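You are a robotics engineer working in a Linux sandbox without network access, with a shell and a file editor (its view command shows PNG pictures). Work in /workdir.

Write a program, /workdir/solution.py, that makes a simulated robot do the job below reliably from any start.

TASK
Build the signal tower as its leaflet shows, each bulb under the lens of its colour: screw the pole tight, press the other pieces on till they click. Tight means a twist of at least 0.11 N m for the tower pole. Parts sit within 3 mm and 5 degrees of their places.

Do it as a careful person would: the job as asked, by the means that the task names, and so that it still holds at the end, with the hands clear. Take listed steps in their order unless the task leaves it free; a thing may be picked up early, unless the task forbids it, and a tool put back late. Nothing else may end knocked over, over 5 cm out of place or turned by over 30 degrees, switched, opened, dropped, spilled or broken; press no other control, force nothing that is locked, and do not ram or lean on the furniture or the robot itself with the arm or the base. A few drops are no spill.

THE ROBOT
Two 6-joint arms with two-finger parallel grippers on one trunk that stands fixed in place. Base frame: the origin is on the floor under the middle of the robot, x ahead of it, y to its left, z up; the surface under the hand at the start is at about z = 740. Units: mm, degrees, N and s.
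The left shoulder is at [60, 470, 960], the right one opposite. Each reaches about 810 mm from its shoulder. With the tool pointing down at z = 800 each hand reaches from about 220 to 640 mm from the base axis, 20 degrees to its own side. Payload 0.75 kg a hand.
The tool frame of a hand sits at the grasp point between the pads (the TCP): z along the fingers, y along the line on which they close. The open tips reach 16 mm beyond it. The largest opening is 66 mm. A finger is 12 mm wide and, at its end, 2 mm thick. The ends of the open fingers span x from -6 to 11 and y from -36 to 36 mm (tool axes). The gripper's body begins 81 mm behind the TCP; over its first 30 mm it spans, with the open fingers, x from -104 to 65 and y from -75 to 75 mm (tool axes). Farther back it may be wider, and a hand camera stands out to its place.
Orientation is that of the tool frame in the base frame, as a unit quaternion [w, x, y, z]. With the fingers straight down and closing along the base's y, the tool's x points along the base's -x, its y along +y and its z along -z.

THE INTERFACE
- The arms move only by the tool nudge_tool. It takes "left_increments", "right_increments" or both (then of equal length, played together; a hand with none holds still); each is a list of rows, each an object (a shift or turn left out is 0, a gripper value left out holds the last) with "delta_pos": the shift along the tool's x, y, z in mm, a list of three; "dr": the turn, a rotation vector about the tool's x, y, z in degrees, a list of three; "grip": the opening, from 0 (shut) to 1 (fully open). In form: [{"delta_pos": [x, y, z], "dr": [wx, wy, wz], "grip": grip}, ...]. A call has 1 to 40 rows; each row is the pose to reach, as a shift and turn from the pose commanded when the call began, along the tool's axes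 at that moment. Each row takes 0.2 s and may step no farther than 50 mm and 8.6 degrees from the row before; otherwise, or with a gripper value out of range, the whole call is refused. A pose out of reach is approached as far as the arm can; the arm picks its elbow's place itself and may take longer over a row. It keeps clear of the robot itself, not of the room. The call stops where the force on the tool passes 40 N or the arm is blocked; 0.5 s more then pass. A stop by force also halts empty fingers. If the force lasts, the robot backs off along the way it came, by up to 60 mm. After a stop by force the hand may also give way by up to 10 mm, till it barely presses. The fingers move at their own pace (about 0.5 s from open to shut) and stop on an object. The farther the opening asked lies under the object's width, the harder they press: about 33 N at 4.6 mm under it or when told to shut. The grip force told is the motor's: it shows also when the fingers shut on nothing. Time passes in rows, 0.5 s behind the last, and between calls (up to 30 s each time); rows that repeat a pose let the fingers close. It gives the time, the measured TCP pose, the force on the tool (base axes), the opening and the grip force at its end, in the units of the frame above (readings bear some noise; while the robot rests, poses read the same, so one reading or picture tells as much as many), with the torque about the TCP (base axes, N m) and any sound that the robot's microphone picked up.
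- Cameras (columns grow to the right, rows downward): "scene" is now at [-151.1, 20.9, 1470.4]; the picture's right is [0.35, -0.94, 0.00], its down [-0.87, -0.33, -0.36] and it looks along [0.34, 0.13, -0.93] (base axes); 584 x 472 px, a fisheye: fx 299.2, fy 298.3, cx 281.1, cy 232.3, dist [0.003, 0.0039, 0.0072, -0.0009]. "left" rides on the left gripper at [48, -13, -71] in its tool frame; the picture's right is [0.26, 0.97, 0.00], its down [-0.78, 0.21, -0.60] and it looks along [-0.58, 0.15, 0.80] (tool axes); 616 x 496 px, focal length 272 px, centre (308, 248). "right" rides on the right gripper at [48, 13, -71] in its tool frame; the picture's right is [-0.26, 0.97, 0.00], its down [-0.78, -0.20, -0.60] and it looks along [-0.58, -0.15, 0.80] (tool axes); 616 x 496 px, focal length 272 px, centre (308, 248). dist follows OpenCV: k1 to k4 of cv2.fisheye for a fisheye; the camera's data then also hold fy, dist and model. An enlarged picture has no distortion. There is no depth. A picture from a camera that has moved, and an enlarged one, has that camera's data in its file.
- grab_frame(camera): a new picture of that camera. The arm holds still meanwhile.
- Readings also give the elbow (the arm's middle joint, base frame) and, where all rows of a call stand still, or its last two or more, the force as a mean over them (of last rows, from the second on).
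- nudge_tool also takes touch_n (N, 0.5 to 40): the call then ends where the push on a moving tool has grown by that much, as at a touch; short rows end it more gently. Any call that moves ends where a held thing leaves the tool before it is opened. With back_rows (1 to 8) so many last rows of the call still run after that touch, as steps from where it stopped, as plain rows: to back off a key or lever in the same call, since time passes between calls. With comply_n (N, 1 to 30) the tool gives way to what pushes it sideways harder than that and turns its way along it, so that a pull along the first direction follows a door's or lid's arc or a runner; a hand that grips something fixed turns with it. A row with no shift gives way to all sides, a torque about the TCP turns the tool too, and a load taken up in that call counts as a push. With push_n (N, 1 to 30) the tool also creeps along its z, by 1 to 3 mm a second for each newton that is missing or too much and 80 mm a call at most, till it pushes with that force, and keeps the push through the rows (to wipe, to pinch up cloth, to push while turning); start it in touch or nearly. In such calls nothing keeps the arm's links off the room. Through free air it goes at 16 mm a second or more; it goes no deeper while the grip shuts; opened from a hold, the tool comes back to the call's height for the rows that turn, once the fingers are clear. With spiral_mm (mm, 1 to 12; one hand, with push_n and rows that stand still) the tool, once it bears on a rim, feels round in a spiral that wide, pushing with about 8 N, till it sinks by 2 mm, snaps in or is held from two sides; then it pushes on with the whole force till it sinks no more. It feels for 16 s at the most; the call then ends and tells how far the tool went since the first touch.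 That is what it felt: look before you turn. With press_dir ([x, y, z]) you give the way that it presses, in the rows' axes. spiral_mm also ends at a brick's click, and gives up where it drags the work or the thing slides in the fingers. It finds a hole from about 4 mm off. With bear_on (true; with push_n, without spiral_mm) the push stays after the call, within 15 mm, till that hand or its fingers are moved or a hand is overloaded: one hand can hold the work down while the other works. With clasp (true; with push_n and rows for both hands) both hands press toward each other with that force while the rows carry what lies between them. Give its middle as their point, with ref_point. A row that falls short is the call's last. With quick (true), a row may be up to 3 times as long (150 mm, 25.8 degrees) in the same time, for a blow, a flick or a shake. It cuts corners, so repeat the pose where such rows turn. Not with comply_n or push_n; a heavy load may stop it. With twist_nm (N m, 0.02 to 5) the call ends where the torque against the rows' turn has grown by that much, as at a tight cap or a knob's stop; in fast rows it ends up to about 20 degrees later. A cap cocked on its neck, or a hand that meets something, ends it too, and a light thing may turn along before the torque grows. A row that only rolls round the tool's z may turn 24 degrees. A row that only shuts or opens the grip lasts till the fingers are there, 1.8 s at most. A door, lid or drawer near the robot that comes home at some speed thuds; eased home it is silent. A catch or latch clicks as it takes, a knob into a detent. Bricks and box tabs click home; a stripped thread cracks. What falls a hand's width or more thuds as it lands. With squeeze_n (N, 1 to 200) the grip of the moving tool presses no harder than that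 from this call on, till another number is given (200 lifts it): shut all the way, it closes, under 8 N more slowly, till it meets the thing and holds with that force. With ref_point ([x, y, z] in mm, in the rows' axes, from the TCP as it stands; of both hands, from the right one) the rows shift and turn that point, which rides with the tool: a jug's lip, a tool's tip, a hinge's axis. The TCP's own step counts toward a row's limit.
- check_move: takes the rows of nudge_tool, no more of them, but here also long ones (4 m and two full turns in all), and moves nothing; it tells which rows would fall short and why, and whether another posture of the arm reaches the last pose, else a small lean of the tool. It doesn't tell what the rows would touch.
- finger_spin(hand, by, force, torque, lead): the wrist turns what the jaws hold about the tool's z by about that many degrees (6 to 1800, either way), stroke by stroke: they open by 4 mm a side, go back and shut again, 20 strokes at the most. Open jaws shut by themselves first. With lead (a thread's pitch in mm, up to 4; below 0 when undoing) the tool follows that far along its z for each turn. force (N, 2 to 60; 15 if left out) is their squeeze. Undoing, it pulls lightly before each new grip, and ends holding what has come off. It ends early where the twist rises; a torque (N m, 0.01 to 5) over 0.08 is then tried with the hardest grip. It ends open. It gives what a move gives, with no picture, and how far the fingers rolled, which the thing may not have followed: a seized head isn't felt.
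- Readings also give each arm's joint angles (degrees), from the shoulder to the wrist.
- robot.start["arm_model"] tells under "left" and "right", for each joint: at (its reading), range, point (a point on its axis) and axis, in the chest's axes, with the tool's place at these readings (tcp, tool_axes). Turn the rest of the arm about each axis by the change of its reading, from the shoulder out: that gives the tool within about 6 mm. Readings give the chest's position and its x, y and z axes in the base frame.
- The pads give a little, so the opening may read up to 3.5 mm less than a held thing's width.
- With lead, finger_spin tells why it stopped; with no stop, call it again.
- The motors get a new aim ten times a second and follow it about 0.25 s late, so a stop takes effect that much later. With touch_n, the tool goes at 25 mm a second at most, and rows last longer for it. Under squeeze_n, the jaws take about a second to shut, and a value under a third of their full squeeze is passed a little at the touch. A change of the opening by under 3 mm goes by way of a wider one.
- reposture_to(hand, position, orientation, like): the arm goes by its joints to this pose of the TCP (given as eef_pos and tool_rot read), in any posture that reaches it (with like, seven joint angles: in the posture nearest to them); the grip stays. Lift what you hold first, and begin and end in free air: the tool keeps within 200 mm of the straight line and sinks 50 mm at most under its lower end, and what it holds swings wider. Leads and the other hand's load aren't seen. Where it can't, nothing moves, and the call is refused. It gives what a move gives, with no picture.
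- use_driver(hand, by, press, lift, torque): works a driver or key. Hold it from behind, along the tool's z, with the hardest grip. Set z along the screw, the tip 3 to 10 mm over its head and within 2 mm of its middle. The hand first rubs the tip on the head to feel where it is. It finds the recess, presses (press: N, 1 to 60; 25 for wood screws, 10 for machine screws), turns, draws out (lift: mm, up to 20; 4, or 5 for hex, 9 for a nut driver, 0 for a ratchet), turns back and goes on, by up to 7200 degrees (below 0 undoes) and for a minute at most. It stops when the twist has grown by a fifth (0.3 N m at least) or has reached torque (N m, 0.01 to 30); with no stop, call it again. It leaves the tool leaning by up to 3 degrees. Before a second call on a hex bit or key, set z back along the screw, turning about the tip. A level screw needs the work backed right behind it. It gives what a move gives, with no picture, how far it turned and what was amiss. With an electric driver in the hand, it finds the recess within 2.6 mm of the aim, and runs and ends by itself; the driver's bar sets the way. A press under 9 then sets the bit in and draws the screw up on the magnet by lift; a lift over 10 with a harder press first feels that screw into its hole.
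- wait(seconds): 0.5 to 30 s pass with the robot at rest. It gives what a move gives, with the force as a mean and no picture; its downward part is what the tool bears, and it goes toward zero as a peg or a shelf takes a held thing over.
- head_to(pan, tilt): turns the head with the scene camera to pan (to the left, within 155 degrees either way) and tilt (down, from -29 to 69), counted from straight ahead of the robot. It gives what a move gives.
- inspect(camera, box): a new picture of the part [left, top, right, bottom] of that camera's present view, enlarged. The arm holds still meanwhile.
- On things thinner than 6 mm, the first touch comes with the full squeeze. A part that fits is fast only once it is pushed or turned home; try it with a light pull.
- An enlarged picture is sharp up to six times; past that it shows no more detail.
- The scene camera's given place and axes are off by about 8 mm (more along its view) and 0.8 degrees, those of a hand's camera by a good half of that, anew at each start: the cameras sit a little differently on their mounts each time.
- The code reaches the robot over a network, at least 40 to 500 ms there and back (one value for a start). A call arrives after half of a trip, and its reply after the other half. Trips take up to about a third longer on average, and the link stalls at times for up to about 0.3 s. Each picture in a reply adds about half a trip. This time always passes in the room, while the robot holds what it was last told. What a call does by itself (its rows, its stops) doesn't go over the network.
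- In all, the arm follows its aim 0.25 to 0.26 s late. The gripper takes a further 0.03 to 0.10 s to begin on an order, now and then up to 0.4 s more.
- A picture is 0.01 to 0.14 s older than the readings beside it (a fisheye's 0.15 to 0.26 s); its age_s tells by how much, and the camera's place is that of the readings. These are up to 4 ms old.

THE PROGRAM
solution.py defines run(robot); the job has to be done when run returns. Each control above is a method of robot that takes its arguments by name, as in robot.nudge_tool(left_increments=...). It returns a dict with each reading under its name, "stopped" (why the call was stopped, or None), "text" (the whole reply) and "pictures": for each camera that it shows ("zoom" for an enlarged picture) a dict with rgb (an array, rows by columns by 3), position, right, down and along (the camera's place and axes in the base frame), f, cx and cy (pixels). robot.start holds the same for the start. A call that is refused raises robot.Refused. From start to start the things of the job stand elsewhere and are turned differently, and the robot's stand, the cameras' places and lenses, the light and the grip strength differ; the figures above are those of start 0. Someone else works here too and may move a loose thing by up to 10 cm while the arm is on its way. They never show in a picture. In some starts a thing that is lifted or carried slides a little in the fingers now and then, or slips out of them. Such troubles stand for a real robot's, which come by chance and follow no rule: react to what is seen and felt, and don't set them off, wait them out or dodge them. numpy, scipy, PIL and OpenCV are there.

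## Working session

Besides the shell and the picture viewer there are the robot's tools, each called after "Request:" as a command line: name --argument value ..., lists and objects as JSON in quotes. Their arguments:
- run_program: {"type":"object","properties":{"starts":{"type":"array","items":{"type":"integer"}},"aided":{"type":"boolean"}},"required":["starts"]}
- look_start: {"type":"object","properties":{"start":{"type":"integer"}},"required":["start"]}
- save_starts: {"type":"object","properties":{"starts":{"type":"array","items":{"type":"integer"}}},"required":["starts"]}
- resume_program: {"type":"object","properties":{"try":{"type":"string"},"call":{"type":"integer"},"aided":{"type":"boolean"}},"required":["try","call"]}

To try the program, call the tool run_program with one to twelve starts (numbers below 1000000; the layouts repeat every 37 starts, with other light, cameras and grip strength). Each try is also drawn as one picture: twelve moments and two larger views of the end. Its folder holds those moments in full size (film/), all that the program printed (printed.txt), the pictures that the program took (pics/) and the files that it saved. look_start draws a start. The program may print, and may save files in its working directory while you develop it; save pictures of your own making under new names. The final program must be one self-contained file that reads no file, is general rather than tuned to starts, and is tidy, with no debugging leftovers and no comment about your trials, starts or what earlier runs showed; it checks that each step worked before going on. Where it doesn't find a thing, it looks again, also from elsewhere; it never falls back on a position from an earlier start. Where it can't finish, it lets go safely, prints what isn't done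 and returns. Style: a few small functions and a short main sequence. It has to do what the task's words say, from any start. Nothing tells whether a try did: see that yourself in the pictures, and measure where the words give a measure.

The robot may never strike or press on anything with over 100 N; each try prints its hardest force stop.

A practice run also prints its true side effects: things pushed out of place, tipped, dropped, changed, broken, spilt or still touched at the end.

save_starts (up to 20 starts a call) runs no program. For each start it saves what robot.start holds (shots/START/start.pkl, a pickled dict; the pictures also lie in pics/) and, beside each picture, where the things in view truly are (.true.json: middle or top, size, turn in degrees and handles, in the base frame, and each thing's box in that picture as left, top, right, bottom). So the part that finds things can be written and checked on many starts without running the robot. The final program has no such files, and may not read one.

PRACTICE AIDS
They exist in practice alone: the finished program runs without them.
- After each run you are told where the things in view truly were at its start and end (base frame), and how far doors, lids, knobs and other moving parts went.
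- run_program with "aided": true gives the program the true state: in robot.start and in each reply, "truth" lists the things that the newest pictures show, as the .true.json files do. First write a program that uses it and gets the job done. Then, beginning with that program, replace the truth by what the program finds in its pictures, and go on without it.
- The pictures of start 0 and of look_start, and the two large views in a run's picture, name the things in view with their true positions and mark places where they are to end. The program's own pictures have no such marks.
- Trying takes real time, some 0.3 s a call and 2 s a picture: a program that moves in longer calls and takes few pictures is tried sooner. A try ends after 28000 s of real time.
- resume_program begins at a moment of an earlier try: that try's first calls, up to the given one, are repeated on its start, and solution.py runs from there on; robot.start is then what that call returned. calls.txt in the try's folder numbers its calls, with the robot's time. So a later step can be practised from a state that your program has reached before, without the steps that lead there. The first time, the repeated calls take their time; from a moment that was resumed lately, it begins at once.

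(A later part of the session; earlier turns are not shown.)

Request:
run_program --starts '[84,86,87,88,89,90,91,92]' --aided true

```text
start 84: the program ran to its end; ended at 1300 s after 719 calls; force stops 0; side effects: none; picture: runs/036_start84/film.png
truly, at the start (base frame, mm): foot collar middle [462.0, 236.0, 747.0], turned -128.0 degrees; tower pole middle [395.0, -172.0, 772.0], turned 29.0 degrees; terminal housing middle [364.0, 152.0, 765.0], turned 37.0 degrees; green lens middle [595.0, 251.0, 767.0], turned 109.0 degrees; amber lens middle [568.0, -154.0, 767.0], turned 172.0 degrees; red lens middle [383.0, -32.0, 767.0], turned -152.0 degrees; tower buzzer middle [301.0, -39.0, 756.0], turned -107.0 degrees; top cover middle [495.0, 99.0, 748.0], turned 134.0 degrees; hose coupling middle [580.0, 515.0, 752.0], turned -90.0 degrees; clamp plate middle [730.0, 405.0, 744.0], turned 0.0 degrees; gripper body middle [690.0, 595.0, 775.0], turned -90.0 degrees; tower foot middle [480.0, -25.0, 758.0], turned -90.0 degrees
truly, at the end (base frame, mm): foot collar middle [375.0, 10.0, 761.0], turned -157.0 degrees; tower pole middle [376.0, 8.0, 796.0], turned 27.0 degrees; terminal housing middle [376.0, 8.0, 840.0], turned 28.0 degrees; green lens middle [376.0, 8.0, 878.0], turned 76.0 degrees; amber lens middle [376.0, 8.0, 918.0], turned -155.0 degrees; red lens middle [376.0, 8.0, 958.0], turned -132.0 degrees; tower buzzer middle [376.0, 8.0, 987.0], turned -34.0 degrees; top cover middle [376.0, 8.0, 1005.0], turned 121.0 degrees
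Not done: a joint of the tower is not fast. Not mounted: nothing.

start 86: the program ran to its end; ended at 1349 s after 642 calls; force stops 0; side effects: none; picture: runs/036_start86/film.png
truly, at the start (base frame, mm): foot collar middle [299.0, 47.0, 747.0], turned 56.0 degrees; tower pole middle [695.0, -135.0, 772.0], turned 170.0 degrees; terminal housing middle [450.0, -66.0, 765.0], turned -90.0 degrees; green bulb middle [514.0, -126.0, 754.0], turned -53.0 degrees; green lens middle [325.0, 173.0, 767.0], turned 8.0 degrees; amber bulb middle [389.0, -41.0, 754.0], turned 112.0 degrees; amber lens middle [572.0, -147.0, 767.0], turned -174.0 degrees; red bulb middle [329.0, 290.0, 754.0], turned -46.0 degrees; red lens middle [287.0, -168.0, 767.0], turned -144.0 degrees; tower buzzer middle [384.0, 83.0, 756.0], turned 174.0 degrees; top cover middle [493.0, 258.0, 748.0], turned 138.0 degrees; tower foot middle [480.0, 75.0, 758.0], turned -90.0 degrees; signal tower leaflet middle [654.0, 121.0, 873.0], turned -91.0 degrees
truly, at the end (base frame, mm): foot collar middle [329.0, -39.0, 761.0], turned 39.0 degrees; tower pole middle [329.0, -40.0, 796.0], turned 88.0 degrees; terminal housing middle [329.0, -40.0, 840.0], turned -91.0 degrees; green lens middle [329.0, -40.0, 878.0], turned -6.0 degrees; amber bulb middle [329.0, -40.0, 910.0], turned 54.0 degrees; amber lens middle [329.0, -40.0, 918.0], turned -162.0 degrees; red bulb middle [329.0, -40.0, 950.0], turned -47.0 degrees; red lens middle [329.0, -40.0, 958.0], turned -139.0 degrees; tower buzzer middle [329.0, -40.0, 987.0], turned 146.0 degrees; top cover middle [329.0, -40.0, 1005.0], turned 101.0 degrees; hose coupling middle [580.0, 615.0, 752.0], turned -90.0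 degrees
Trouble: the amber bulb is not where it was.
The signal tower is built.

start 87: the program ran to its end; ended at 1229 s after 599 calls; force stops 0; side effects: none; picture: runs/036_start87/film.png
truly, at the start (base frame, mm): foot collar middle [413.0, -33.0, 747.0], turned -80.0 degrees; tower pole middle [444.0, 95.0, 772.0], turned 65.0 degrees; terminal housing middle [479.0, 216.0, 765.0], turned 133.0 degrees; green bulb middle [655.0, -84.0, 754.0], turned -61.0 degrees; green lens middle [525.0, 317.0, 767.0], turned 68.0 degrees; amber bulb middle [401.0, 40.0, 754.0], turned 33.0 degrees; amber lens middle [498.0, -167.0, 767.0], turned -38.0 degrees; red bulb middle [650.0, 73.0, 754.0], turned 18.0 degrees; red lens middle [388.0, -147.0, 767.0], turned -81.0 degrees; tower buzzer middle [546.0, -84.0, 756.0], turned 164.0 degrees; top cover middle [570.0, 205.0, 748.0], turned 151.0 degrees; tower foot middle [530.0, 25.0, 758.0], turned -90.0 degrees
truly, at the end (base frame, mm): foot collar middle [375.0, -7.0, 761.0], turned -91.0 degrees; tower pole middle [374.0, -7.0, 796.0], turned -3.0 degrees; terminal housing middle [374.0, -7.0, 840.0], turned 110.0 degrees; green lens middle [374.0, -7.0, 878.0], turned 30.0 degrees; amber bulb middle [374.0, -7.0, 910.0], turned -107.0 degrees; amber lens middle [374.0, -7.0, 918.0], turned -18.0 degrees; red bulb middle [374.0, -7.0, 950.0], turned -20.0 degrees; red lens middle [374.0, -7.0, 958.0], turned -71.0 degrees; tower buzzer middle [374.0, -7.0, 987.0], turned -179.0 degrees; top cover middle [374.0, -7.0, 1005.0], turned 124.0 degrees
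The signal tower is built.

start 88: the program ran to its end; ended at 1248 s after 562 calls; force stops 0; side effects: none; picture: runs/036_start88/film.png
truly, at the start (base frame, mm): foot collar middle [349.0, 21.0, 747.0], turned 171.0 degrees; tower pole middle [313.0, -329.0, 772.0], turned 158.0 degrees; terminal housing middle [404.0, -291.0, 765.0], turned 84.0 degrees; green bulb middle [622.0, -307.0, 754.0], turned -49.0 degrees; green lens middle [356.0, 114.0, 767.0], turned -56.0 degrees; amber bulb middle [512.0, 136.0, 754.0], turned 143.0 degrees; amber lens middle [355.0, -207.0, 767.0], turned 11.0 degrees; red bulb middle [519.0, 19.0, 754.0], turned 110.0 degrees; red lens middle [343.0, -104.0, 767.0], turned -169.0 degrees; tower buzzer middle [543.0, -202.0, 756.0], turned -161.0 degrees; top cover middle [438.0, 256.0, 748.0], turned -162.0 degrees; tower foot middle [480.0, -75.0, 758.0], turned -90.0 degrees; signal tower leaflet middle [733.0, -60.0, 873.0], turned -95.0 degrees
truly, at the end (base frame, mm): foot collar middle [376.0, 5.0, 761.0], turned 169.0 degrees; tower pole middle [378.0, 5.0, 796.0], turned -179.0 degrees; terminal housing middle [378.0, 5.0, 840.0], turned 84.0 degrees; green lens middle [378.0, 5.0, 878.0], turned -17.0 degrees; amber bulb middle [378.0, 5.0, 910.0], turned 128.0 degrees; amber lens middle [378.0, 5.0, 918.0], turned 28.0 degrees; red bulb middle [378.0, 5.0, 950.0], turned 121.0 degrees; red lens middle [378.0, 5.0, 958.0], turned -134.0 degrees; tower buzzer middle [378.0, 5.0, 987.0], turned -147.0 degrees; top cover middle [378.0, 5.0, 1005.0], turned 176.0 degrees
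Trouble: the green lens is not where it was.
The signal tower is built.

start 89: the program ran to its end; ended at 1022 s after 509 calls; force stops 0; side effects: none; picture: runs/036_start89/film.png
truly, at the start (base frame, mm): foot collar middle [426.0, 89.0, 747.0], turned 103.0 degrees; tower pole middle [541.0, 111.0, 772.0], turned -104.0 degrees; terminal housing middle [446.0, 205.0, 765.0], turned 100.0 degrees; green bulb middle [348.0, -156.0, 754.0], turned 17.0 degrees; green lens middle [582.0, 243.0, 767.0], turned -119.0 degrees; amber bulb middle [413.0, 352.0, 754.0], turned 46.0 degrees; amber lens middle [626.0, -209.0, 767.0], turned 111.0 degrees; red bulb middle [615.0, -8.0, 754.0], turned 143.0 degrees; red lens middle [438.0, -287.0, 767.0], turned -139.0 degrees; tower buzzer middle [469.0, -164.0, 756.0], turned 42.0 degrees; top cover middle [607.0, 123.0, 748.0], turned -165.0 degrees; tower foot middle [530.0, -25.0, 758.0], turned -90.0 degrees
truly, at the end (base frame, mm): foot collar middle [370.0, -20.0, 761.0], turned 84.0 degrees; tower pole middle [370.0, -20.0, 796.0], turned -152.0 degrees; terminal housing middle [370.0, -20.0, 840.0], turned 77.0 degrees; green lens middle [370.0, -20.0, 878.0], turned -154.0 degrees; amber bulb middle [370.0, -20.0, 910.0], turned 8.0 degrees; amber lens middle [370.0, -20.0, 918.0], turned 155.0 degrees; red bulb middle [370.0, -20.0, 950.0], turned 159.0 degrees; red lens middle [370.0, -20.0, 958.0], turned -110.0 degrees; tower buzzer middle [370.0, -20.0, 987.0], turned 62.0 degrees; top cover middle [370.0, -20.0, 1005.0], turned 170.0 degrees
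The signal tower is built.

start 90: the program ran to its end; ended at 959 s after 507 calls; force stops 0; side effects: none; picture: runs/036_start90/film.png
truly, at the start (base frame, mm): foot collar middle [502.0, 182.0, 747.0], turned 2.0 degrees; tower pole middle [603.0, 152.0, 772.0], turned -113.0 degrees; terminal housing middle [421.0, 7.0, 765.0], turned 72.0 degrees; green bulb middle [525.0, 114.0, 754.0], turned 144.0 degrees; green lens middle [390.0, 307.0, 767.0], turned 157.0 degrees; amber bulb middle [359.0, 108.0, 754.0], turned 0.0 degrees; amber lens middle [408.0, -98.0, 767.0], turned -63.0 degrees; red bulb middle [505.0, 254.0, 754.0], turned -153.0 degrees; red lens middle [503.0, -115.0, 767.0], turned 43.0 degrees; tower buzzer middle [354.0, 182.0, 756.0], turned -106.0 degrees; top cover middle [498.0, 340.0, 748.0], turned 67.0 degrees; tower foot middle [530.0, 25.0, 758.0], turned -90.0 degrees
truly, at the end (base frame, mm): foot collar middle [366.0, -5.0, 761.0], turned 22.0 degrees; tower pole middle [366.0, -6.0, 796.0], turned -169.0 degrees; terminal housing middle [366.0, -6.0, 840.0], turned 99.0 degrees; green bulb middle [366.0, -6.0, 870.0], turned 123.0 degrees; green lens middle [366.0, -6.0, 878.0], turned 130.0 degrees; amber bulb middle [366.0, -6.0, 910.0], turned -7.0 degrees; amber lens middle [366.0, -6.0, 918.0], turned -69.0 degrees; red bulb middle [366.0, -6.0, 950.0], turned -169.0 degrees; red lens middle [366.0, -6.0, 958.0], turned 63.0 degrees; tower buzzer middle [366.0, -6.0, 987.0], turned -120.0 degrees; top cover middle [366.0, -6.0, 1005.0], turned 24.0 degrees
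The signal tower is built.

start 91: the program ran to its end; ended at 1334 s after 656 calls; force stops 0; side effects: none; picture: runs/036_start91/film.png
truly, at the start (base frame, mm): foot collar middle [435.0, 379.0, 747.0], turned 119.0 degrees; tower pole middle [423.0, -84.0, 772.0], turned 158.0 degrees; terminal housing middle [497.0, -130.0, 765.0], turned 161.0 degrees; green bulb middle [388.0, 87.0, 754.0], turned -51.0 degrees; green lens middle [460.0, 218.0, 767.0], turned -114.0 degrees; amber bulb middle [296.0, 233.0, 754.0], turned 108.0 degrees; amber lens middle [412.0, -170.0, 767.0], turned -130.0 degrees; red bulb middle [555.0, 266.0, 754.0], turned -13.0 degrees; red lens middle [571.0, -111.0, 767.0], turned -176.0 degrees; tower buzzer middle [503.0, 133.0, 756.0], turned 9.0 degrees; top cover middle [594.0, 23.0, 748.0], turned -168.0 degrees; tower foot middle [480.0, 25.0, 758.0], turned -90.0 degrees
truly, at the end (base frame, mm): foot collar middle [319.0, -19.0, 761.0], turned 57.0 degrees; tower pole middle [319.0, -20.0, 796.0], turned 96.0 degrees; terminal housing middle [319.0, -20.0, 840.0], turned 179.0 degrees; green bulb middle [319.0, -20.0, 870.0], turned -56.0 degrees; green lens middle [319.0, -20.0, 878.0], turned -146.0 degrees; amber bulb middle [319.0, -20.0, 910.0], turned 118.0 degrees; amber lens middle [319.0, -20.0, 918.0], turned -113.0 degrees; red bulb middle [319.0, -20.0, 950.0], turned -55.0 degrees; red lens middle [319.0, -20.0, 958.0], turned -153.0 degrees; tower buzzer middle [319.0, -20.0, 987.0], turned -19.0 degrees; top cover middle [319.0, -20.0, 1005.0], turned 167.0 degrees; hose coupling middle [580.0, 565.0, 752.0], turned -90.0 degrees
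Not done: a joint of the tower is not fast. Not mounted: nothing.

start 92: the program ran to its end; ended at 970 s after 526 calls; force stops 0; side effects: none; picture: runs/036_start92/film.png
truly, at the start (base frame, mm): foot collar middle [471.0, 228.0, 747.0], turned -24.0 degrees; tower pole middle [435.0, -35.0, 772.0], turned -165.0 degrees; terminal housing middle [580.0, -112.0, 765.0], turned -115.0 degrees; green bulb middle [457.0, -259.0, 754.0], turned 63.0 degrees; green lens middle [467.0, 67.0, 767.0], turned -52.0 degrees; amber bulb middle [380.0, -58.0, 754.0], turned -35.0 degrees; amber lens middle [426.0, -365.0, 767.0], turned 107.0 degrees; red bulb middle [324.0, -208.0, 754.0], turned 102.0 degrees; red lens middle [576.0, -282.0, 767.0], turned -130.0 degrees; tower buzzer middle [324.0, -56.0, 756.0], turned 178.0 degrees; top cover middle [553.0, 65.0, 748.0], turned 54.0 degrees; tower foot middle [480.0, -125.0, 758.0], turned -90.0 degrees; signal tower leaflet middle [740.0, -118.0, 873.0], turned -91.0 degrees
truly, at the end (base frame, mm): foot collar middle [350.0, 68.0, 761.0], turned -54.0 degrees; tower pole middle [350.0, 68.0, 796.0], turned 169.0 degrees; terminal housing middle [350.0, 68.0, 840.0], turned -89.0 degrees; green bulb middle [350.0, 68.0, 870.0], turned 136.0 degrees; green lens middle [350.0, 68.0, 878.0], turned 27.0 degrees; amber bulb middle [350.0, 68.0, 910.0], turned 50.0 degrees; amber lens middle [350.0, 68.0, 918.0], turned 168.0 degrees; red lens middle [350.0, 68.0, 958.0], turned -86.0 degrees; tower buzzer middle [350.0, 68.0, 987.0], turned -176.0 degrees; top cover middle [350.0, 68.0, 1005.0], turned 40.0 degrees
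The signal tower is built.
```

```bash
cd /workdir; python dev/summ.py 036 | cut -c1-420; for s in 84 91; do grep "DEAF\|heard\|PRESS_AGAIN" runs/036_start$s/log.txt | cut -c1-70 | tr '\n' ';' | sed 's/ t[0-9]* c[0-9]*//g; s/  */ /g'; echo; done
```

```text
036_start84 t1300 net 9 twist 0.183 collar 2.3 2.7 2.7 2.8 reset 1.2 | green bulb<pop> refast green bulb<snap> green bulb<pop> refast green bulb<snap> green lens<pop> refast amber bulb<snap> red bulb<pop> red lens<snap, snap> red lens<pop> buzzer<snap, pop> buzzer<pop, snap> cover<snap, pop> refast side housing <snap> side housing side green lens side amber lens <pop> <snap> side red lens side buzzer side cover side 
036_start86 t1348 net 9 twist 0.232 collar 3.4 2.8 3.4 3.4 reset 1.7 1.5 1.2 reset 2.2 1.2 1.2 reset 1.7 | ! Trouble: the amber bulb is not where it was. amber bulb<pop> refast amber lens<snap> side housing <snap>
036_start87 t1229 net 9 twist 0.213 collar 3.4 3.6 3.6 2.7 reset 2.6 2.5 3.4 reset 0.9 | green bulb<pop> refast green lens<snap> side housing <snap>
036_start88 t1248 net 8 twist 0.204 collar 2.0 2.0 2.2 2.2 reset 1.2 | green bulb<pop> refast green bulb<snap> ! Trouble: the green lens is not where it was. green lens<snap, pop> refast amber bulb<snap> side housing <snap>
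036_start89 t1022 net 9 twist 0.277 collar 2.0 2.0 2.1 2.1 reset 0.6 | green lens<snap, pop> refast amber bulb<snap> side housing <snap>
036_start90 t959 net 9 twist 0.312 collar 3.3 3.4 3.4 3.4 reset 1.5 | green lens<snap, pop> refast amber bulb<snap> side housing <snap>
036_start91 t1334 net 9 twist 0.259 collar 1.2 1.2 | green bulb<pop> refast green lens<snap> amber bulb<pop> side housing <snap> side housing side green lens side amber lens <pop> side red lens side buzzer side cover side housing <snap> ! Not done: a joint of the tower is not fast. Not mounted: nothing.
036_start92 t970 net 9 twist 0.273 collar 1.4 1.6 1.8 1.8 reset 0.6 | green lens<pop> refast amber bulb<snap> side housing <snap>
#236 DEAF housing;#239 !! ['heard: snap'];#272 DEAF green bulb;#273 !! ['heard: snap'];#277 !! ['heard: pop'];#281 PRESS_AGAIN right 16;#291 !! ['heard: snap'];#293 !! ["right hand out of reach, approached as far as ;#293 PRESS_AGAIN right 16;#301 !! ['heard: snap'];#329 DEAF green lens;#331 !! ['heard: snap'];#333 !! ['heard: pop'];#337 PRESS_AGAIN left 16;#380 !! ['heard: snap'];#405 DEAF amber lens;#407 !! ['heard: snap'];#441 !! ['heard: snap'];#443 !! ['heard: pop'];#443 PRESS_AGAIN right 24;#471 !! ['heard: snap, snap'];#472 !! ['heard: pop'];#473 !! ["right hand out of reach, approached as far as;#502 DEAF buzzer;#504 !! ['heard: snap, pop'];#506 !! ['heard: snap'];#507 !! ['heard: pop, snap'];#541 !! ['heard: snap, pop'];#543 PRESS_AGAIN left 16;#572 !! ['heard: snap'];#634 !! ['heard: pop'];#635 !! ['heard: snap'];#715 !! ['heard: snap'];
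#211 !! ['heard: snap'];#238 DEAF green bulb;#242 !! ['heard: snap'];#243 !! ['heard: pop'];#247 PRESS_AGAIN left 16;#283 DEAF green lens;#284 !! ['heard: snap'];#285 !! ['heard: snap'];#313 !! ['heard: pop'];#314 !! ['heard: snap'];#343 !! ['heard: snap'];#371 !! ['heard: snap'];#401 DEAF red lens;#402 !! ['heard: snap'];#434 DEAF buzzer;#435 !! ['heard: snap'];#468 !! ['heard: snap'];#492 !! ['heard: snap'];#558 !! ['heard: pop'];#652 !! ['heard: snap'];
```

```bash
cd /workdir && cat dev/build.sh && dev/build.sh final && wc -l solution.py && grep -n -i -E "truth|debug|open\(|pickle|imwrite|start [0-9]|trial|TODO" solution.py; python -c "import ast;ast.parse(open('/workdir/solution.py').read())"; diff -r dev/src dev/src_036 && echo same
```

```text
#!/bin/bash
cd /workdir; cat dev/src/*.py > solution.py
[ "$1" = final ] || cat dev/tail.py >> solution.py
python -m py_compile solution.py && wc -l solution.py; python -m pyflakes solution.py 2>/dev/null | head
1586 solution.py
1586 solution.py
same
```

```bash
cd /workdir && sed -n 1,420p solution.py
```

```text
"""Builds the signal tower of the leaflet with both arms.

The head camera finds the parts. The hand cameras then fit each part's outline to the picture, since the
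arms' own readings are some millimetres and degrees off. Units: mm, degrees, N; poses are (position, axes).
"""
import re
from collections import defaultdict, namedtuple
from contextlib import suppress
from functools import cache
from itertools import product

import cv2
import numpy as np
from scipy.spatial import ConvexHull
from scipy.spatial.transform import Rotation

UP = np.array([0.0, 0.0, 1.0])
TABLE_Z = 740.0


class Trouble(Exception):
    """A step did not work."""


# ---------------------------------------------------------------- geometry

def unit(v):
    return v / np.maximum(np.linalg.norm(v, axis=-1, keepdims=True), 1e-9)


def distance(a, b):
    return np.linalg.norm(np.subtract(a, b), axis=-1)


def turn(vector):
    return Rotation.from_rotvec(vector, degrees=True).as_matrix()


def turn_vector(axes):
    return Rotation.from_matrix(axes).as_rotvec(degrees=True)


def align(a, b):
    """The smallest rotation that takes direction a to direction b."""
    normal = np.cross(a, b)
    return turn(unit(normal) * np.degrees(np.arctan2(np.linalg.norm(normal), a @ b)))


def angle_between(a, b):
    return np.degrees(np.arccos(np.clip(a @ b, -1, 1)))


def same_tilt(direction, other):
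    """The direction, raised or lowered till it is as steep as the other one."""
    return np.hypot(*other[:2]) * unit(direction * [1, 1, 0]) + other[2] * UP


def on_table(point):
    return np.array([point[0], point[1], TABLE_Z])


def leaning(heading, lean):
    """The rotation that swings the lower end of something upright by lean toward the heading."""
    return turn(heading * UP) @ turn([0, -lean, 0])


def tool_axes(heading, lean):
    """The fingers point down and close across the heading."""
    return leaning(heading, lean) @ np.diag([-1.0, 1.0, -1.0])


# ---------------------------------------------------------------- the parts

RAY_STEPS = np.geomspace(0.7, 330, 60, dtype=np.float32)


class Shape:
    """A body of revolution: its straight walls, the circles that show as edges, and its radius by height."""

    def __init__(self, profile, rings, bore=0.0):
        profile = np.array(profile, float)
        self.walls = [(*a, *b) for a, b in zip(profile, profile[1:]) if b[1] - a[1] > 1.5]
        self.rings, self.bore, self.height = list(rings), bore, profile[-1, 1]
        self.radii = np.interp(np.arange(0.05, self.height, 0.1), profile[:, 1], profile[:, 0])

    @property
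    def radius(self):
        return self.radii.max()

    def resting(self, spot, axis):
        """Where its base is when it rests on the table with this axis, its middle over the spot."""
        height = (self.radii * np.hypot(*axis[:2]) - np.arange(len(self.radii)) / 10 * axis[2]).max()
        return spot + height * UP - self.height / 2 * axis * [1, 1, 0]

    def bulk(self, base, axis):
        """The upright cylinder round it: its base, radius and height."""
        sine, cosine = np.hypot(*axis[:2]), abs(axis[2])
        height = self.height * cosine + 2 * self.radius * sine
        return base + self.height / 2 * axis - height / 2 * UP, np.hypot(self.radius, self.height / 2 * sine), height

    def plus(self, other, seat, edges=True):
        """This shape with another one set on its axis, the seat above its base."""
        both = Shape([(0, 0), (0, max(self.height, seat + other.height))], self.rings)
        both.walls = list(self.walls)
        for radii, start in ((self.radii, 0), (other.radii, round(seat * 10))):
            both.radii[start:start + len(radii)] = np.maximum(both.radii[start:start + len(radii)], radii)
        if edges:
            both.walls += [(r0, z0 + seat, r1, z1 + seat) for r0, z0, r1, z1 in other.walls]
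            both.rings += [(r, z + seat) for r, z in other.rings]
        return both

    def hides(self, base, axis, points, eye):
        """Which points the body hides from the eye."""
        start, way = np.float32(points - base), np.float32(unit(eye - points))
        z = (start @ np.float32(axis))[:, None] + (way @ np.float32(axis))[:, None] * RAY_STEPS
        square = (start ** 2).sum(1)[:, None] + (2 * (start * way).sum(1)[:, None] + RAY_STEPS) * RAY_STEPS - z ** 2
        outer = self.radii.take((z * 10).astype(int), mode='clip') - 0.12
        return ((z > 0.1) & (z < self.height - 0.1) & (square < outer ** 2) & (square > 1.02 * self.bore ** 2 - 1)).any(1)

    def cover(self, base, axis=UP):
        return lambda points, eye: self.hides(base, axis, points, eye)

    def outline(self, base, axis, eye, spacing=1.2):
        """Points on the edges that the eye sees, and the edges' directions there."""
        near, side = across(axis, eye - base)
        eye_z, eye_r = (eye - base) @ axis, (eye - base) @ near
        points, tangents = [], []
        for r, z in self.rings:
            t = np.linspace(0, 2 * np.pi, max(8, int(2 * np.pi * r / spacing)), endpoint=False)[:, None]
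            points.append(base + z * axis + r * (np.cos(t) * near + np.sin(t) * side))
            tangents.append(np.cos(t) * side - np.sin(t) * near)
        for r0, z0, r1, z1 in self.walls:
            c = (r0 + (r1 - r0) / (z1 - z0) * (eye_z - z0)) / eye_r
            count = max(1, int((z1 - z0) / spacing))
            for sign in (1, -1) if abs(c) < 1 else ():
                out = c * near + sign * np.sqrt(1 - c * c) * side
                run = (z1 - z0) * axis + (r1 - r0) * out
                points.append(base + z0 * axis + r0 * out + (np.arange(count)[:, None] + 0.5) / count * run)
                tangents.append(np.tile(unit(run), (count, 1)))
        points, tangents = np.vstack(points), np.vstack(tangents)
        seen = ~self.hides(base, axis, points, eye)
        return points[seen], tangents[seen]


def across(axis, toward):
    """Two directions square to the axis, the first as near to the given one as can be."""
    near = unit(toward - np.multiply.outer(toward @ axis, axis))
    return near, np.cross(axis, near)


SPIGOT = Shape([(21, 0), (21, 4.8), (19.7, 6)], [(21, 4.8), (19.7, 6)])
PIN = Shape([(4, 0), (4, 8), (3, 9)], [(4, 0), (3, 9)])
STUD = Shape([(6, 0), (6, 11), (5, 12)], [(5, 12)])
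HEXAGON = Shape([(14, 0), (14, 10)], [])
FOOT = Shape([(50, 0), (50, 13), (49, 14)], [(50, 0), (49.4, 13.7)]).plus(HEXAGON, 14, False).plus(STUD, 24)
COLLAR = Shape([(28, 0), (28, 11), (24, 15)], [(28, 0), (28, 11), (24, 15), (16.5, 15)], bore=16.5)
POLE = Shape([(12.5, 0), (12.5, 63.5), (12, 64)], [(12.5, 0), (12.3, 63.7), (6.35, 64)])
HOUSING = Shape([(17, 0), (25, 8), (25, 36)], [(12.8, 0), (17, 0), (25, 8), (25, 36)]).plus(SPIGOT, 36).plus(PIN, 42)
BULB = Shape([(9, 0), (9, 10), (8.5, 10.5), (8.5, 21), (7.5, 25), (0, 28)], [(9, 0), (8.8, 10.2), (7.5, 25)])
LENS = Shape([(25, 0), (25, 40)], [(21.4, 0), (25, 0), (25, 37), (25, 40)]).plus(SPIGOT, 40).plus(PIN, 46)
BUZZER = Shape([(25, 0), (25, 26)], [(25, z) for z in (0, 11, 21, 26)] + [(21.4, 0), (21, 26)]).plus(SPIGOT, 26)
COVER = Shape([(25, 0), (25, 12), (15, 14.7), (0, 16)], [(21.4, 0), (25, 0), (25, 12)])

# seat: height of its base in the finished tower; entry: how far above the seat it first meets the part below;
# hold: height on it where the pads grip; width: across the pads; push: the most that it is pressed on with;
# paint: its colours, each at a radius and height
Part = namedtuple('Part', 'name shape seat entry hold width push paint')


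def tier(colour, seat):
    return [Part(f'{colour} bulb', BULB, seat + 6, 9, 19, 17, 18, [(colour, 8, 17), (colour, 4, 26)]),
            Part(f'{colour} lens', LENS, seat, 6, 27, 50, 12, [(colour, 24, 15), (colour, 24, 30), ('matt', 14, 46)])]


PARTS = [Part('foot', FOOT, 0, 0, 30, 27, 0, [('matt', 44, 14), ('matt', 34, 14)]),
         Part('collar', COLLAR, 14, 10, 15, 56, 7, [('light', 20, 15), ('light', 25, 14)]),
         Part('pole', POLE, 24, 12, 40, 25, 7, [('light', 9.5, 64), ('matt', 2, 63), ('mirror', 11, 35)]),
         Part('housing', HOUSING, 74, 14, 24, 50, 24, [('gloss', 24, 12), ('gloss', 24, 30), ('matt', 14, 42)]),
         *tier('green', 110), *tier('amber', 150), *tier('red', 190),
         Part('buzzer', BUZZER, 230, 6, 19, 50, 12, [('light', 24, 25), ('light', 24, 6), ('matt', 14, 32)]),
         Part('cover', COVER, 256, 6, 14, 50, 12, [('gloss', 24, 6), ('matt', 20, 13), ('matt', 6, 15)])]


def rest_axes(shape):
    """The ways in which a part comes to rest: upright, on its side, and on its top or on the pin there."""
    tilts = (90, 152) if shape in (HOUSING, LENS) else (90,)
    return [UP] + [leaning(heading, tilt) @ UP for tilt, heading in product(tilts, range(0, 360, 15))] \
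        + [-UP] * (shape in (COLLAR, BUZZER, COVER))


@cache
def tower_shape(count):
    """The tower with its first parts in place. The collar has play, so its edges don't count."""
    tower = FOOT
    for part in PARTS[1:count]:
        tower = tower.plus(part.shape, part.seat, edges=part.shape is not COLLAR)
    return tower


# ---------------------------------------------------------------- arm kinematics

UPPER_ARM, FOREARM, WRIST_TO_TCP, REACH = 305.8, 300.0, 199.7, 588.0
JOINT_AXES = np.array([[0, 0, 1], [0, 1, 0], [0, 1, 0], [1, 0, 0], [0, 1, 0], [1, 0, 0]], float)
LINKS = [0, UPPER_ARM, FOREARM, 0, WRIST_TO_TCP, 0]
STIFFNESS = np.array([43, 265, 227, 78, 37, 10.4])  # N m per radian
FRICTION = np.array([0.25, 1.2, 0.55, 0.3, 0.35, 0.3])  # how far a joint trails its command
SAG = np.array([0, 0.4, 0, 0, 0, 0])  # how far its load bends it
RUN_IN = np.array([0.3, 2.6, 1.8, 0.5, -1.2, 0])  # a swing as in going down, wider than the friction's slack
LOWEST = np.array([-100, -150, 10, -110, 13, -165])  # the wrist bends one way only, clear of its singularity
HIGHEST = np.array([100, -11, 160, 110, 118, 165])
FLANGE = turn([0, 90, 0])


def joints_for(shoulder, position, axes, reach=UPPER_ARM + FOREARM - 0.1):
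    """Joint angles for a pose; where it is too far, for the nearest pose on the way to it."""
    wrist = position - WRIST_TO_TCP * axes[:, 2] - shoulder
    span = np.clip(np.linalg.norm(wrist), 100, reach)
    pan, rise = np.degrees([np.arctan2(wrist[1], wrist[0]), np.arcsin(unit(wrist)[2])])
    upper, fore = (np.degrees(np.arccos((a * a + span * span - b * b) / (2 * a * span)))
                   for a, b in ((UPPER_ARM, FOREARM), (FOREARM, UPPER_ARM)))
    rest = (turn(pan * UP) @ turn([0, fore - rise, 0])).T @ axes @ FLANGE.T
    wrist_angles = np.arctan2(rest[1, 0], -rest[2, 0]), np.arccos(rest[0, 0]), np.arctan2(rest[0, 1], rest[0, 2])
    return np.r_[pan, -rise - upper, upper + fore, np.degrees(wrist_angles)]


def linkage(shoulder, joints):
    """The places and axes of the six joints, and the tool's pose."""
    position, frame, places, axes = shoulder, np.eye(3), [], []
    for rotation, axis, length in zip(turn(JOINT_AXES * joints[:, None]), JOINT_AXES, LINKS):
        places.append(position)
        axes.append(frame @ axis)
        frame = frame @ rotation
        position = position + length * frame[:, 0]
    return np.array(places), np.array(axes), (position, frame @ FLANGE)


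def straight(start, end, step=35.0, turn_step=7.0):
    """Poses along a straight line, without the first."""
    spin = turn_vector(end[1] @ start[1].T)
    count = int(max(1, np.ceil(distance(end[0], start[0]) / step), np.ceil(np.linalg.norm(spin) / turn_step)))
    return [(start[0] + t * (end[0] - start[0]), turn(t * spin) @ start[1]) for t in np.arange(1, count + 1) / count]


def raised(pose, height):
    return pose[0] + height * UP, pose[1]


def drawn_back(pose, length):
    return pose[0] - length * pose[1][:, 2], pose[1]


def rolled(pose, angle):
    return pose[0], pose[1] @ turn([0, 0, angle])


def reachable(shoulder, pose):
    """The pose, or the nearest one that the arm can take."""
    return linkage(shoulder, joints_for(shoulder, *pose, REACH).clip(LOWEST, HIGHEST))[2]


def swing(shoulder, start, end):
    """Poses on the way that turns all joints evenly, which stays in reach and off the wrist's singularity."""
    first, last = joints_for(shoulder, *start), joints_for(shoulder, *end)
    count = 1 + int(np.abs(last - first).max() / 7)
    return [linkage(shoulder, joints)[2] for joints in np.linspace(first, last, count + 1)[1:]]


def yielding(shoulder, pose, force):
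    """The shift and turn of the command that make the soft joints press the tool down with this force, and only down."""
    places, axes, (tip, _) = linkage(shoulder, joints_for(shoulder, *pose))
    levers = np.cross(axes, tip - places)
    bends = levers @ (-force * UP) / 1000 / STIFFNESS
    return bends @ levers, np.degrees(bends @ axes)


# ---------------------------------------------------------------- fitting outlines to pictures

Fit = namedtuple('Fit', 'base axis score')
GOOD_FIT, FAIR_FIT, SURE_FIT = 0.33, 0.42, 0.48


class View:
    """A picture with its camera's place. covers are tests that tell which points something nearer hides."""

    def __init__(self, picture, camera=None, covers=()):
        self.eye, self.axes = camera or camera_of(picture)
        self.f, self.centre, self.covers = picture['f'], np.array([picture['cx'], picture['cy']]), list(covers)
        self.rgb = cv2.GaussianBlur(picture['rgb'].astype(np.float32), (0, 0), 0.9)
        level = 8 * np.sqrt(cv2.GaussianBlur(self.rgb.mean(2), (0, 0), 3) / 100 + 0.1)[..., None]
        self.slopes = cv2.Sobel(self.rgb, -1, 1, 0) / level, cv2.Sobel(self.rgb, -1, 0, 1) / level
        self.maps = {}

    def pixels(self, points):
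        local = (points - self.eye) @ self.axes
        return self.centre + self.f * local[..., :2] / np.maximum(local[..., 2:], 1.0)

    def scale(self, point):
        """Pixels to a millimetre at this point."""
        return self.f / max((point - self.eye) @ self.axes[:, 2], 30)

    def frames(self, points):
        pixels = self.pixels(points)
        return np.all((pixels > 3) & (pixels < np.array(self.rgb.shape[1::-1]) - 4), axis=-1)

    def uncovered(self, points):
        return ~np.any([np.zeros(len(points), bool)] + [cover(points, self.eye) for cover in self.covers], axis=0)

    def normals(self, points, tangents):
        along = unit(self.pixels(points + tangents) - self.pixels(points - tangents))
        return along[:, ::-1] * [-1, 1]

    def edges(self, points, normals, reach):
        """How many pixels along its normal each point lies from the likeliest edge, and that edge's clearness."""
        steps = np.arange(-np.ceil(2.5 * reach + 1), np.ceil(2.5 * reach + 1) + 0.1, 0.5)
        spots = self.pixels(points)[:, None] + normals[:, None] * steps[:, None]
        strength = contrast(*(sample(slope, spots) for slope in self.slopes), *normals.T[:, :, None, None])
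        before, here, after = strength[:, :-2], strength[:, 1:-1], strength[:, 2:]
        clearness = np.where((here >= before) & (here > after), here / (here + 4), 0)
        best = np.arange(len(points)), np.argmax(clearness * np.exp(-0.5 * (steps[1:-1] / reach) ** 2), axis=1)
        peak = (before - after)[best] / np.minimum((before - 2 * here + after)[best], -1e-6)
        return steps[1:-1][best[1]] + 0.25 * peak.clip(-1, 1), clearness[best]

    def pose_step(self, points, tangents, pivot, reach, stiffness, pull):
        """The shift and the turn about the pivot that bring the points onto edges, held back by a prior."""
        normals = self.normals(points, tangents)
        offsets, clearness = self.edges(points, normals, reach)
        moves = [*np.eye(3)[:, None], *(np.radians(np.cross(axis, points - pivot)) for axis in np.eye(3))]
        jacobian = np.column_stack([((self.pixels(points + 0.01 * move) - self.pixels(points)) * normals).sum(1) * 100
                                    for move in moves])
        step = np.zeros(6)
        for _ in range(4):
            weights = 0.15 * clearness / (1 + ((offsets - jacobian @ step) / (0.7 * reach)) ** 2) ** 2 / reach ** 2
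            step = np.linalg.solve(jacobian.T @ (jacobian * weights[:, None]) + np.diag(stiffness),
                                   jacobian.T @ (weights * offsets) + stiffness * pull)
        return step[:3], step[3:], np.sum(clearness * np.exp(-0.5 * (offsets / reach) ** 2))

    def edge_maps(self, cell):
        """Coarse maps of how edge-like each place is, for eight directions."""
        maps = self.maps.setdefault(cell, [])
        for angle in np.arange(len(maps), 8) * np.pi / 8:
            strength = contrast(*self.slopes, np.float32(np.cos(angle)), np.float32(np.sin(angle)))
            spread = cv2.dilate(strength / (strength + 4), np.ones((cell // 2 * 2 + 1,) * 2))
            maps.append(cv2.GaussianBlur(spread, (0, 0), 0.6 * cell)[::cell, ::cell])
        return np.array(maps)


def camera_of(picture):
    axes = np.column_stack([picture['right'], picture['down'], picture['along']])
    return np.array(picture['position'], float), Rotation.from_matrix(axes).as_matrix()


def sample(image, spots):
    return cv2.remap(image, spots.astype(np.float32), None, cv2.INTER_LINEAR, borderMode=cv2.BORDER_REPLICATE)


def contrast(slope_x, slope_y, normal_x, normal_y):
    """How much more the colour changes along the normal than across it."""
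    return np.maximum(np.linalg.norm(slope_x * normal_x + slope_y * normal_y, axis=2)
                      - np.linalg.norm(slope_y * normal_x - slope_x * normal_y, axis=2), 0)


def pivot_height(shape):
    return max(shape.height / 2, shape.height - 40)


def refine(view, shape, base, axis, shift=10.0, tilt=4.0, prior=None):
    """Fits a shape that is within about 2 mm. shift and tilt tell how far it may be from the prior pose."""
    height, (base0, axis0) = pivot_height(shape), prior or (base, axis)
    pivot, score = base + height * axis, 0.0
    for reach in (1.6, 1.2, 0.8, 0.6, 0.4, 0.25, 0.25):
        points, tangents = shape.outline(pivot - height * axis, axis, view.eye)
        seen = view.frames(points) & view.uncovered(points)
        if seen.sum() < 10:
            return Fit(base0, axis0, 0.0)
        pull = np.r_[base0 + height * axis0 - pivot, np.degrees(np.cross(axis, axis0))]
        move, spin, support = view.pose_step(points[seen], tangents[seen], pivot, max(1.0, reach * view.scale(pivot)),
                                             np.repeat([shift, tilt], 3) ** -2.0, pull)
        pivot, axis, score = pivot + move, turn(spin) @ axis, support / max(seen.sum(), 0.3 * len(points))
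    return Fit(pivot - height * axis, axis, score)


def locate(view, shape, base, axis, spread, tilt=3.0):
    """Searches the picture for a shape up to spread away from where it is expected, and fits it."""
    height = pivot_height(shape)
    pivot = base + height * axis
    cell = max(1, round(view.scale(pivot)))
    span = int(spread * view.scale(pivot) / cell) + 1
    maps = np.pad(view.edge_maps(cell), ((0, 0), (2 * span,) * 2, (2 * span,) * 2), constant_values=0.1)
    depths = 0.04 * distance(pivot, view.eye) * np.arange(-4, 5)
    near, side = across(axis, view.eye - base)
    rings = int(np.ceil(tilt / 3))
    tilts = [turn(0.8 * tilt * ring / rings * (np.cos(a) * near + np.sin(a) * side)) @ axis
             for ring in range(1, rings + 1) for a in np.arange(6 * ring) * np.pi / 3 / ring]
    guesses = []
    for lean in [axis] + (tilts if shape.height * np.radians(tilt) > 3.5 else []):
        for depth in depths[np.abs(depths) < 0.7 * spread + 2]:
            middle = pivot + depth * unit(pivot - view.eye)
            points, tangents = shape.outline(middle - height * lean, lean, view.eye, 2.0)
            seen = view.uncovered(points)
            directions = np.round(np.arctan2(*view.normals(points, tangents).T[::-1]) * 8 / np.pi).astype(int) % 8
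            corners = np.round(view.pixels(points) / cell).astype(int) + span
            total, size = np.zeros((2 * span + 1,) * 2, np.float32), 2 * span + 1
            for (u, v), direction in zip(corners[seen], directions[seen]):
                if 0 <= u <= maps.shape[2] - size and 0 <= v <= maps.shape[1] - size:
                    total += maps[direction, v:v + size, u:u + size] - 0.1
            for v, u in np.argwhere(total == cv2.dilate(total, np.ones((5, 5)))):
                moved = middle + view.axes[:, :2] @ [u - span, v - span] * cell / view.scale(middle)
                guesses.append((total[v, u] / max(seen.sum(), 1), moved, lean))
    starts = []
    for _, middle, lean in sorted(guesses, key=lambda guess: -guess[0]):
        if len(starts) < 5 and all(distance(middle, other) > 3 for other, _ in starts):
            starts.append((middle, lean))
    return max((refine(view, shape, middle - height * lean, lean, 10.0, tilt, (middle - height * axis, axis))
                for middle, lean in starts), key=lambda fit: fit.score)


def search(view, shape, base, axis, spread):
    """Locates a shape whose place and tilt are only roughly known, and looks more widely if it must."""
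    for reach, tilt in ((spread, 3 if spread < 40 else 6), (1.3 * spread, 8)):
        fit = locate(view, shape, base, axis, reach, tilt)
```

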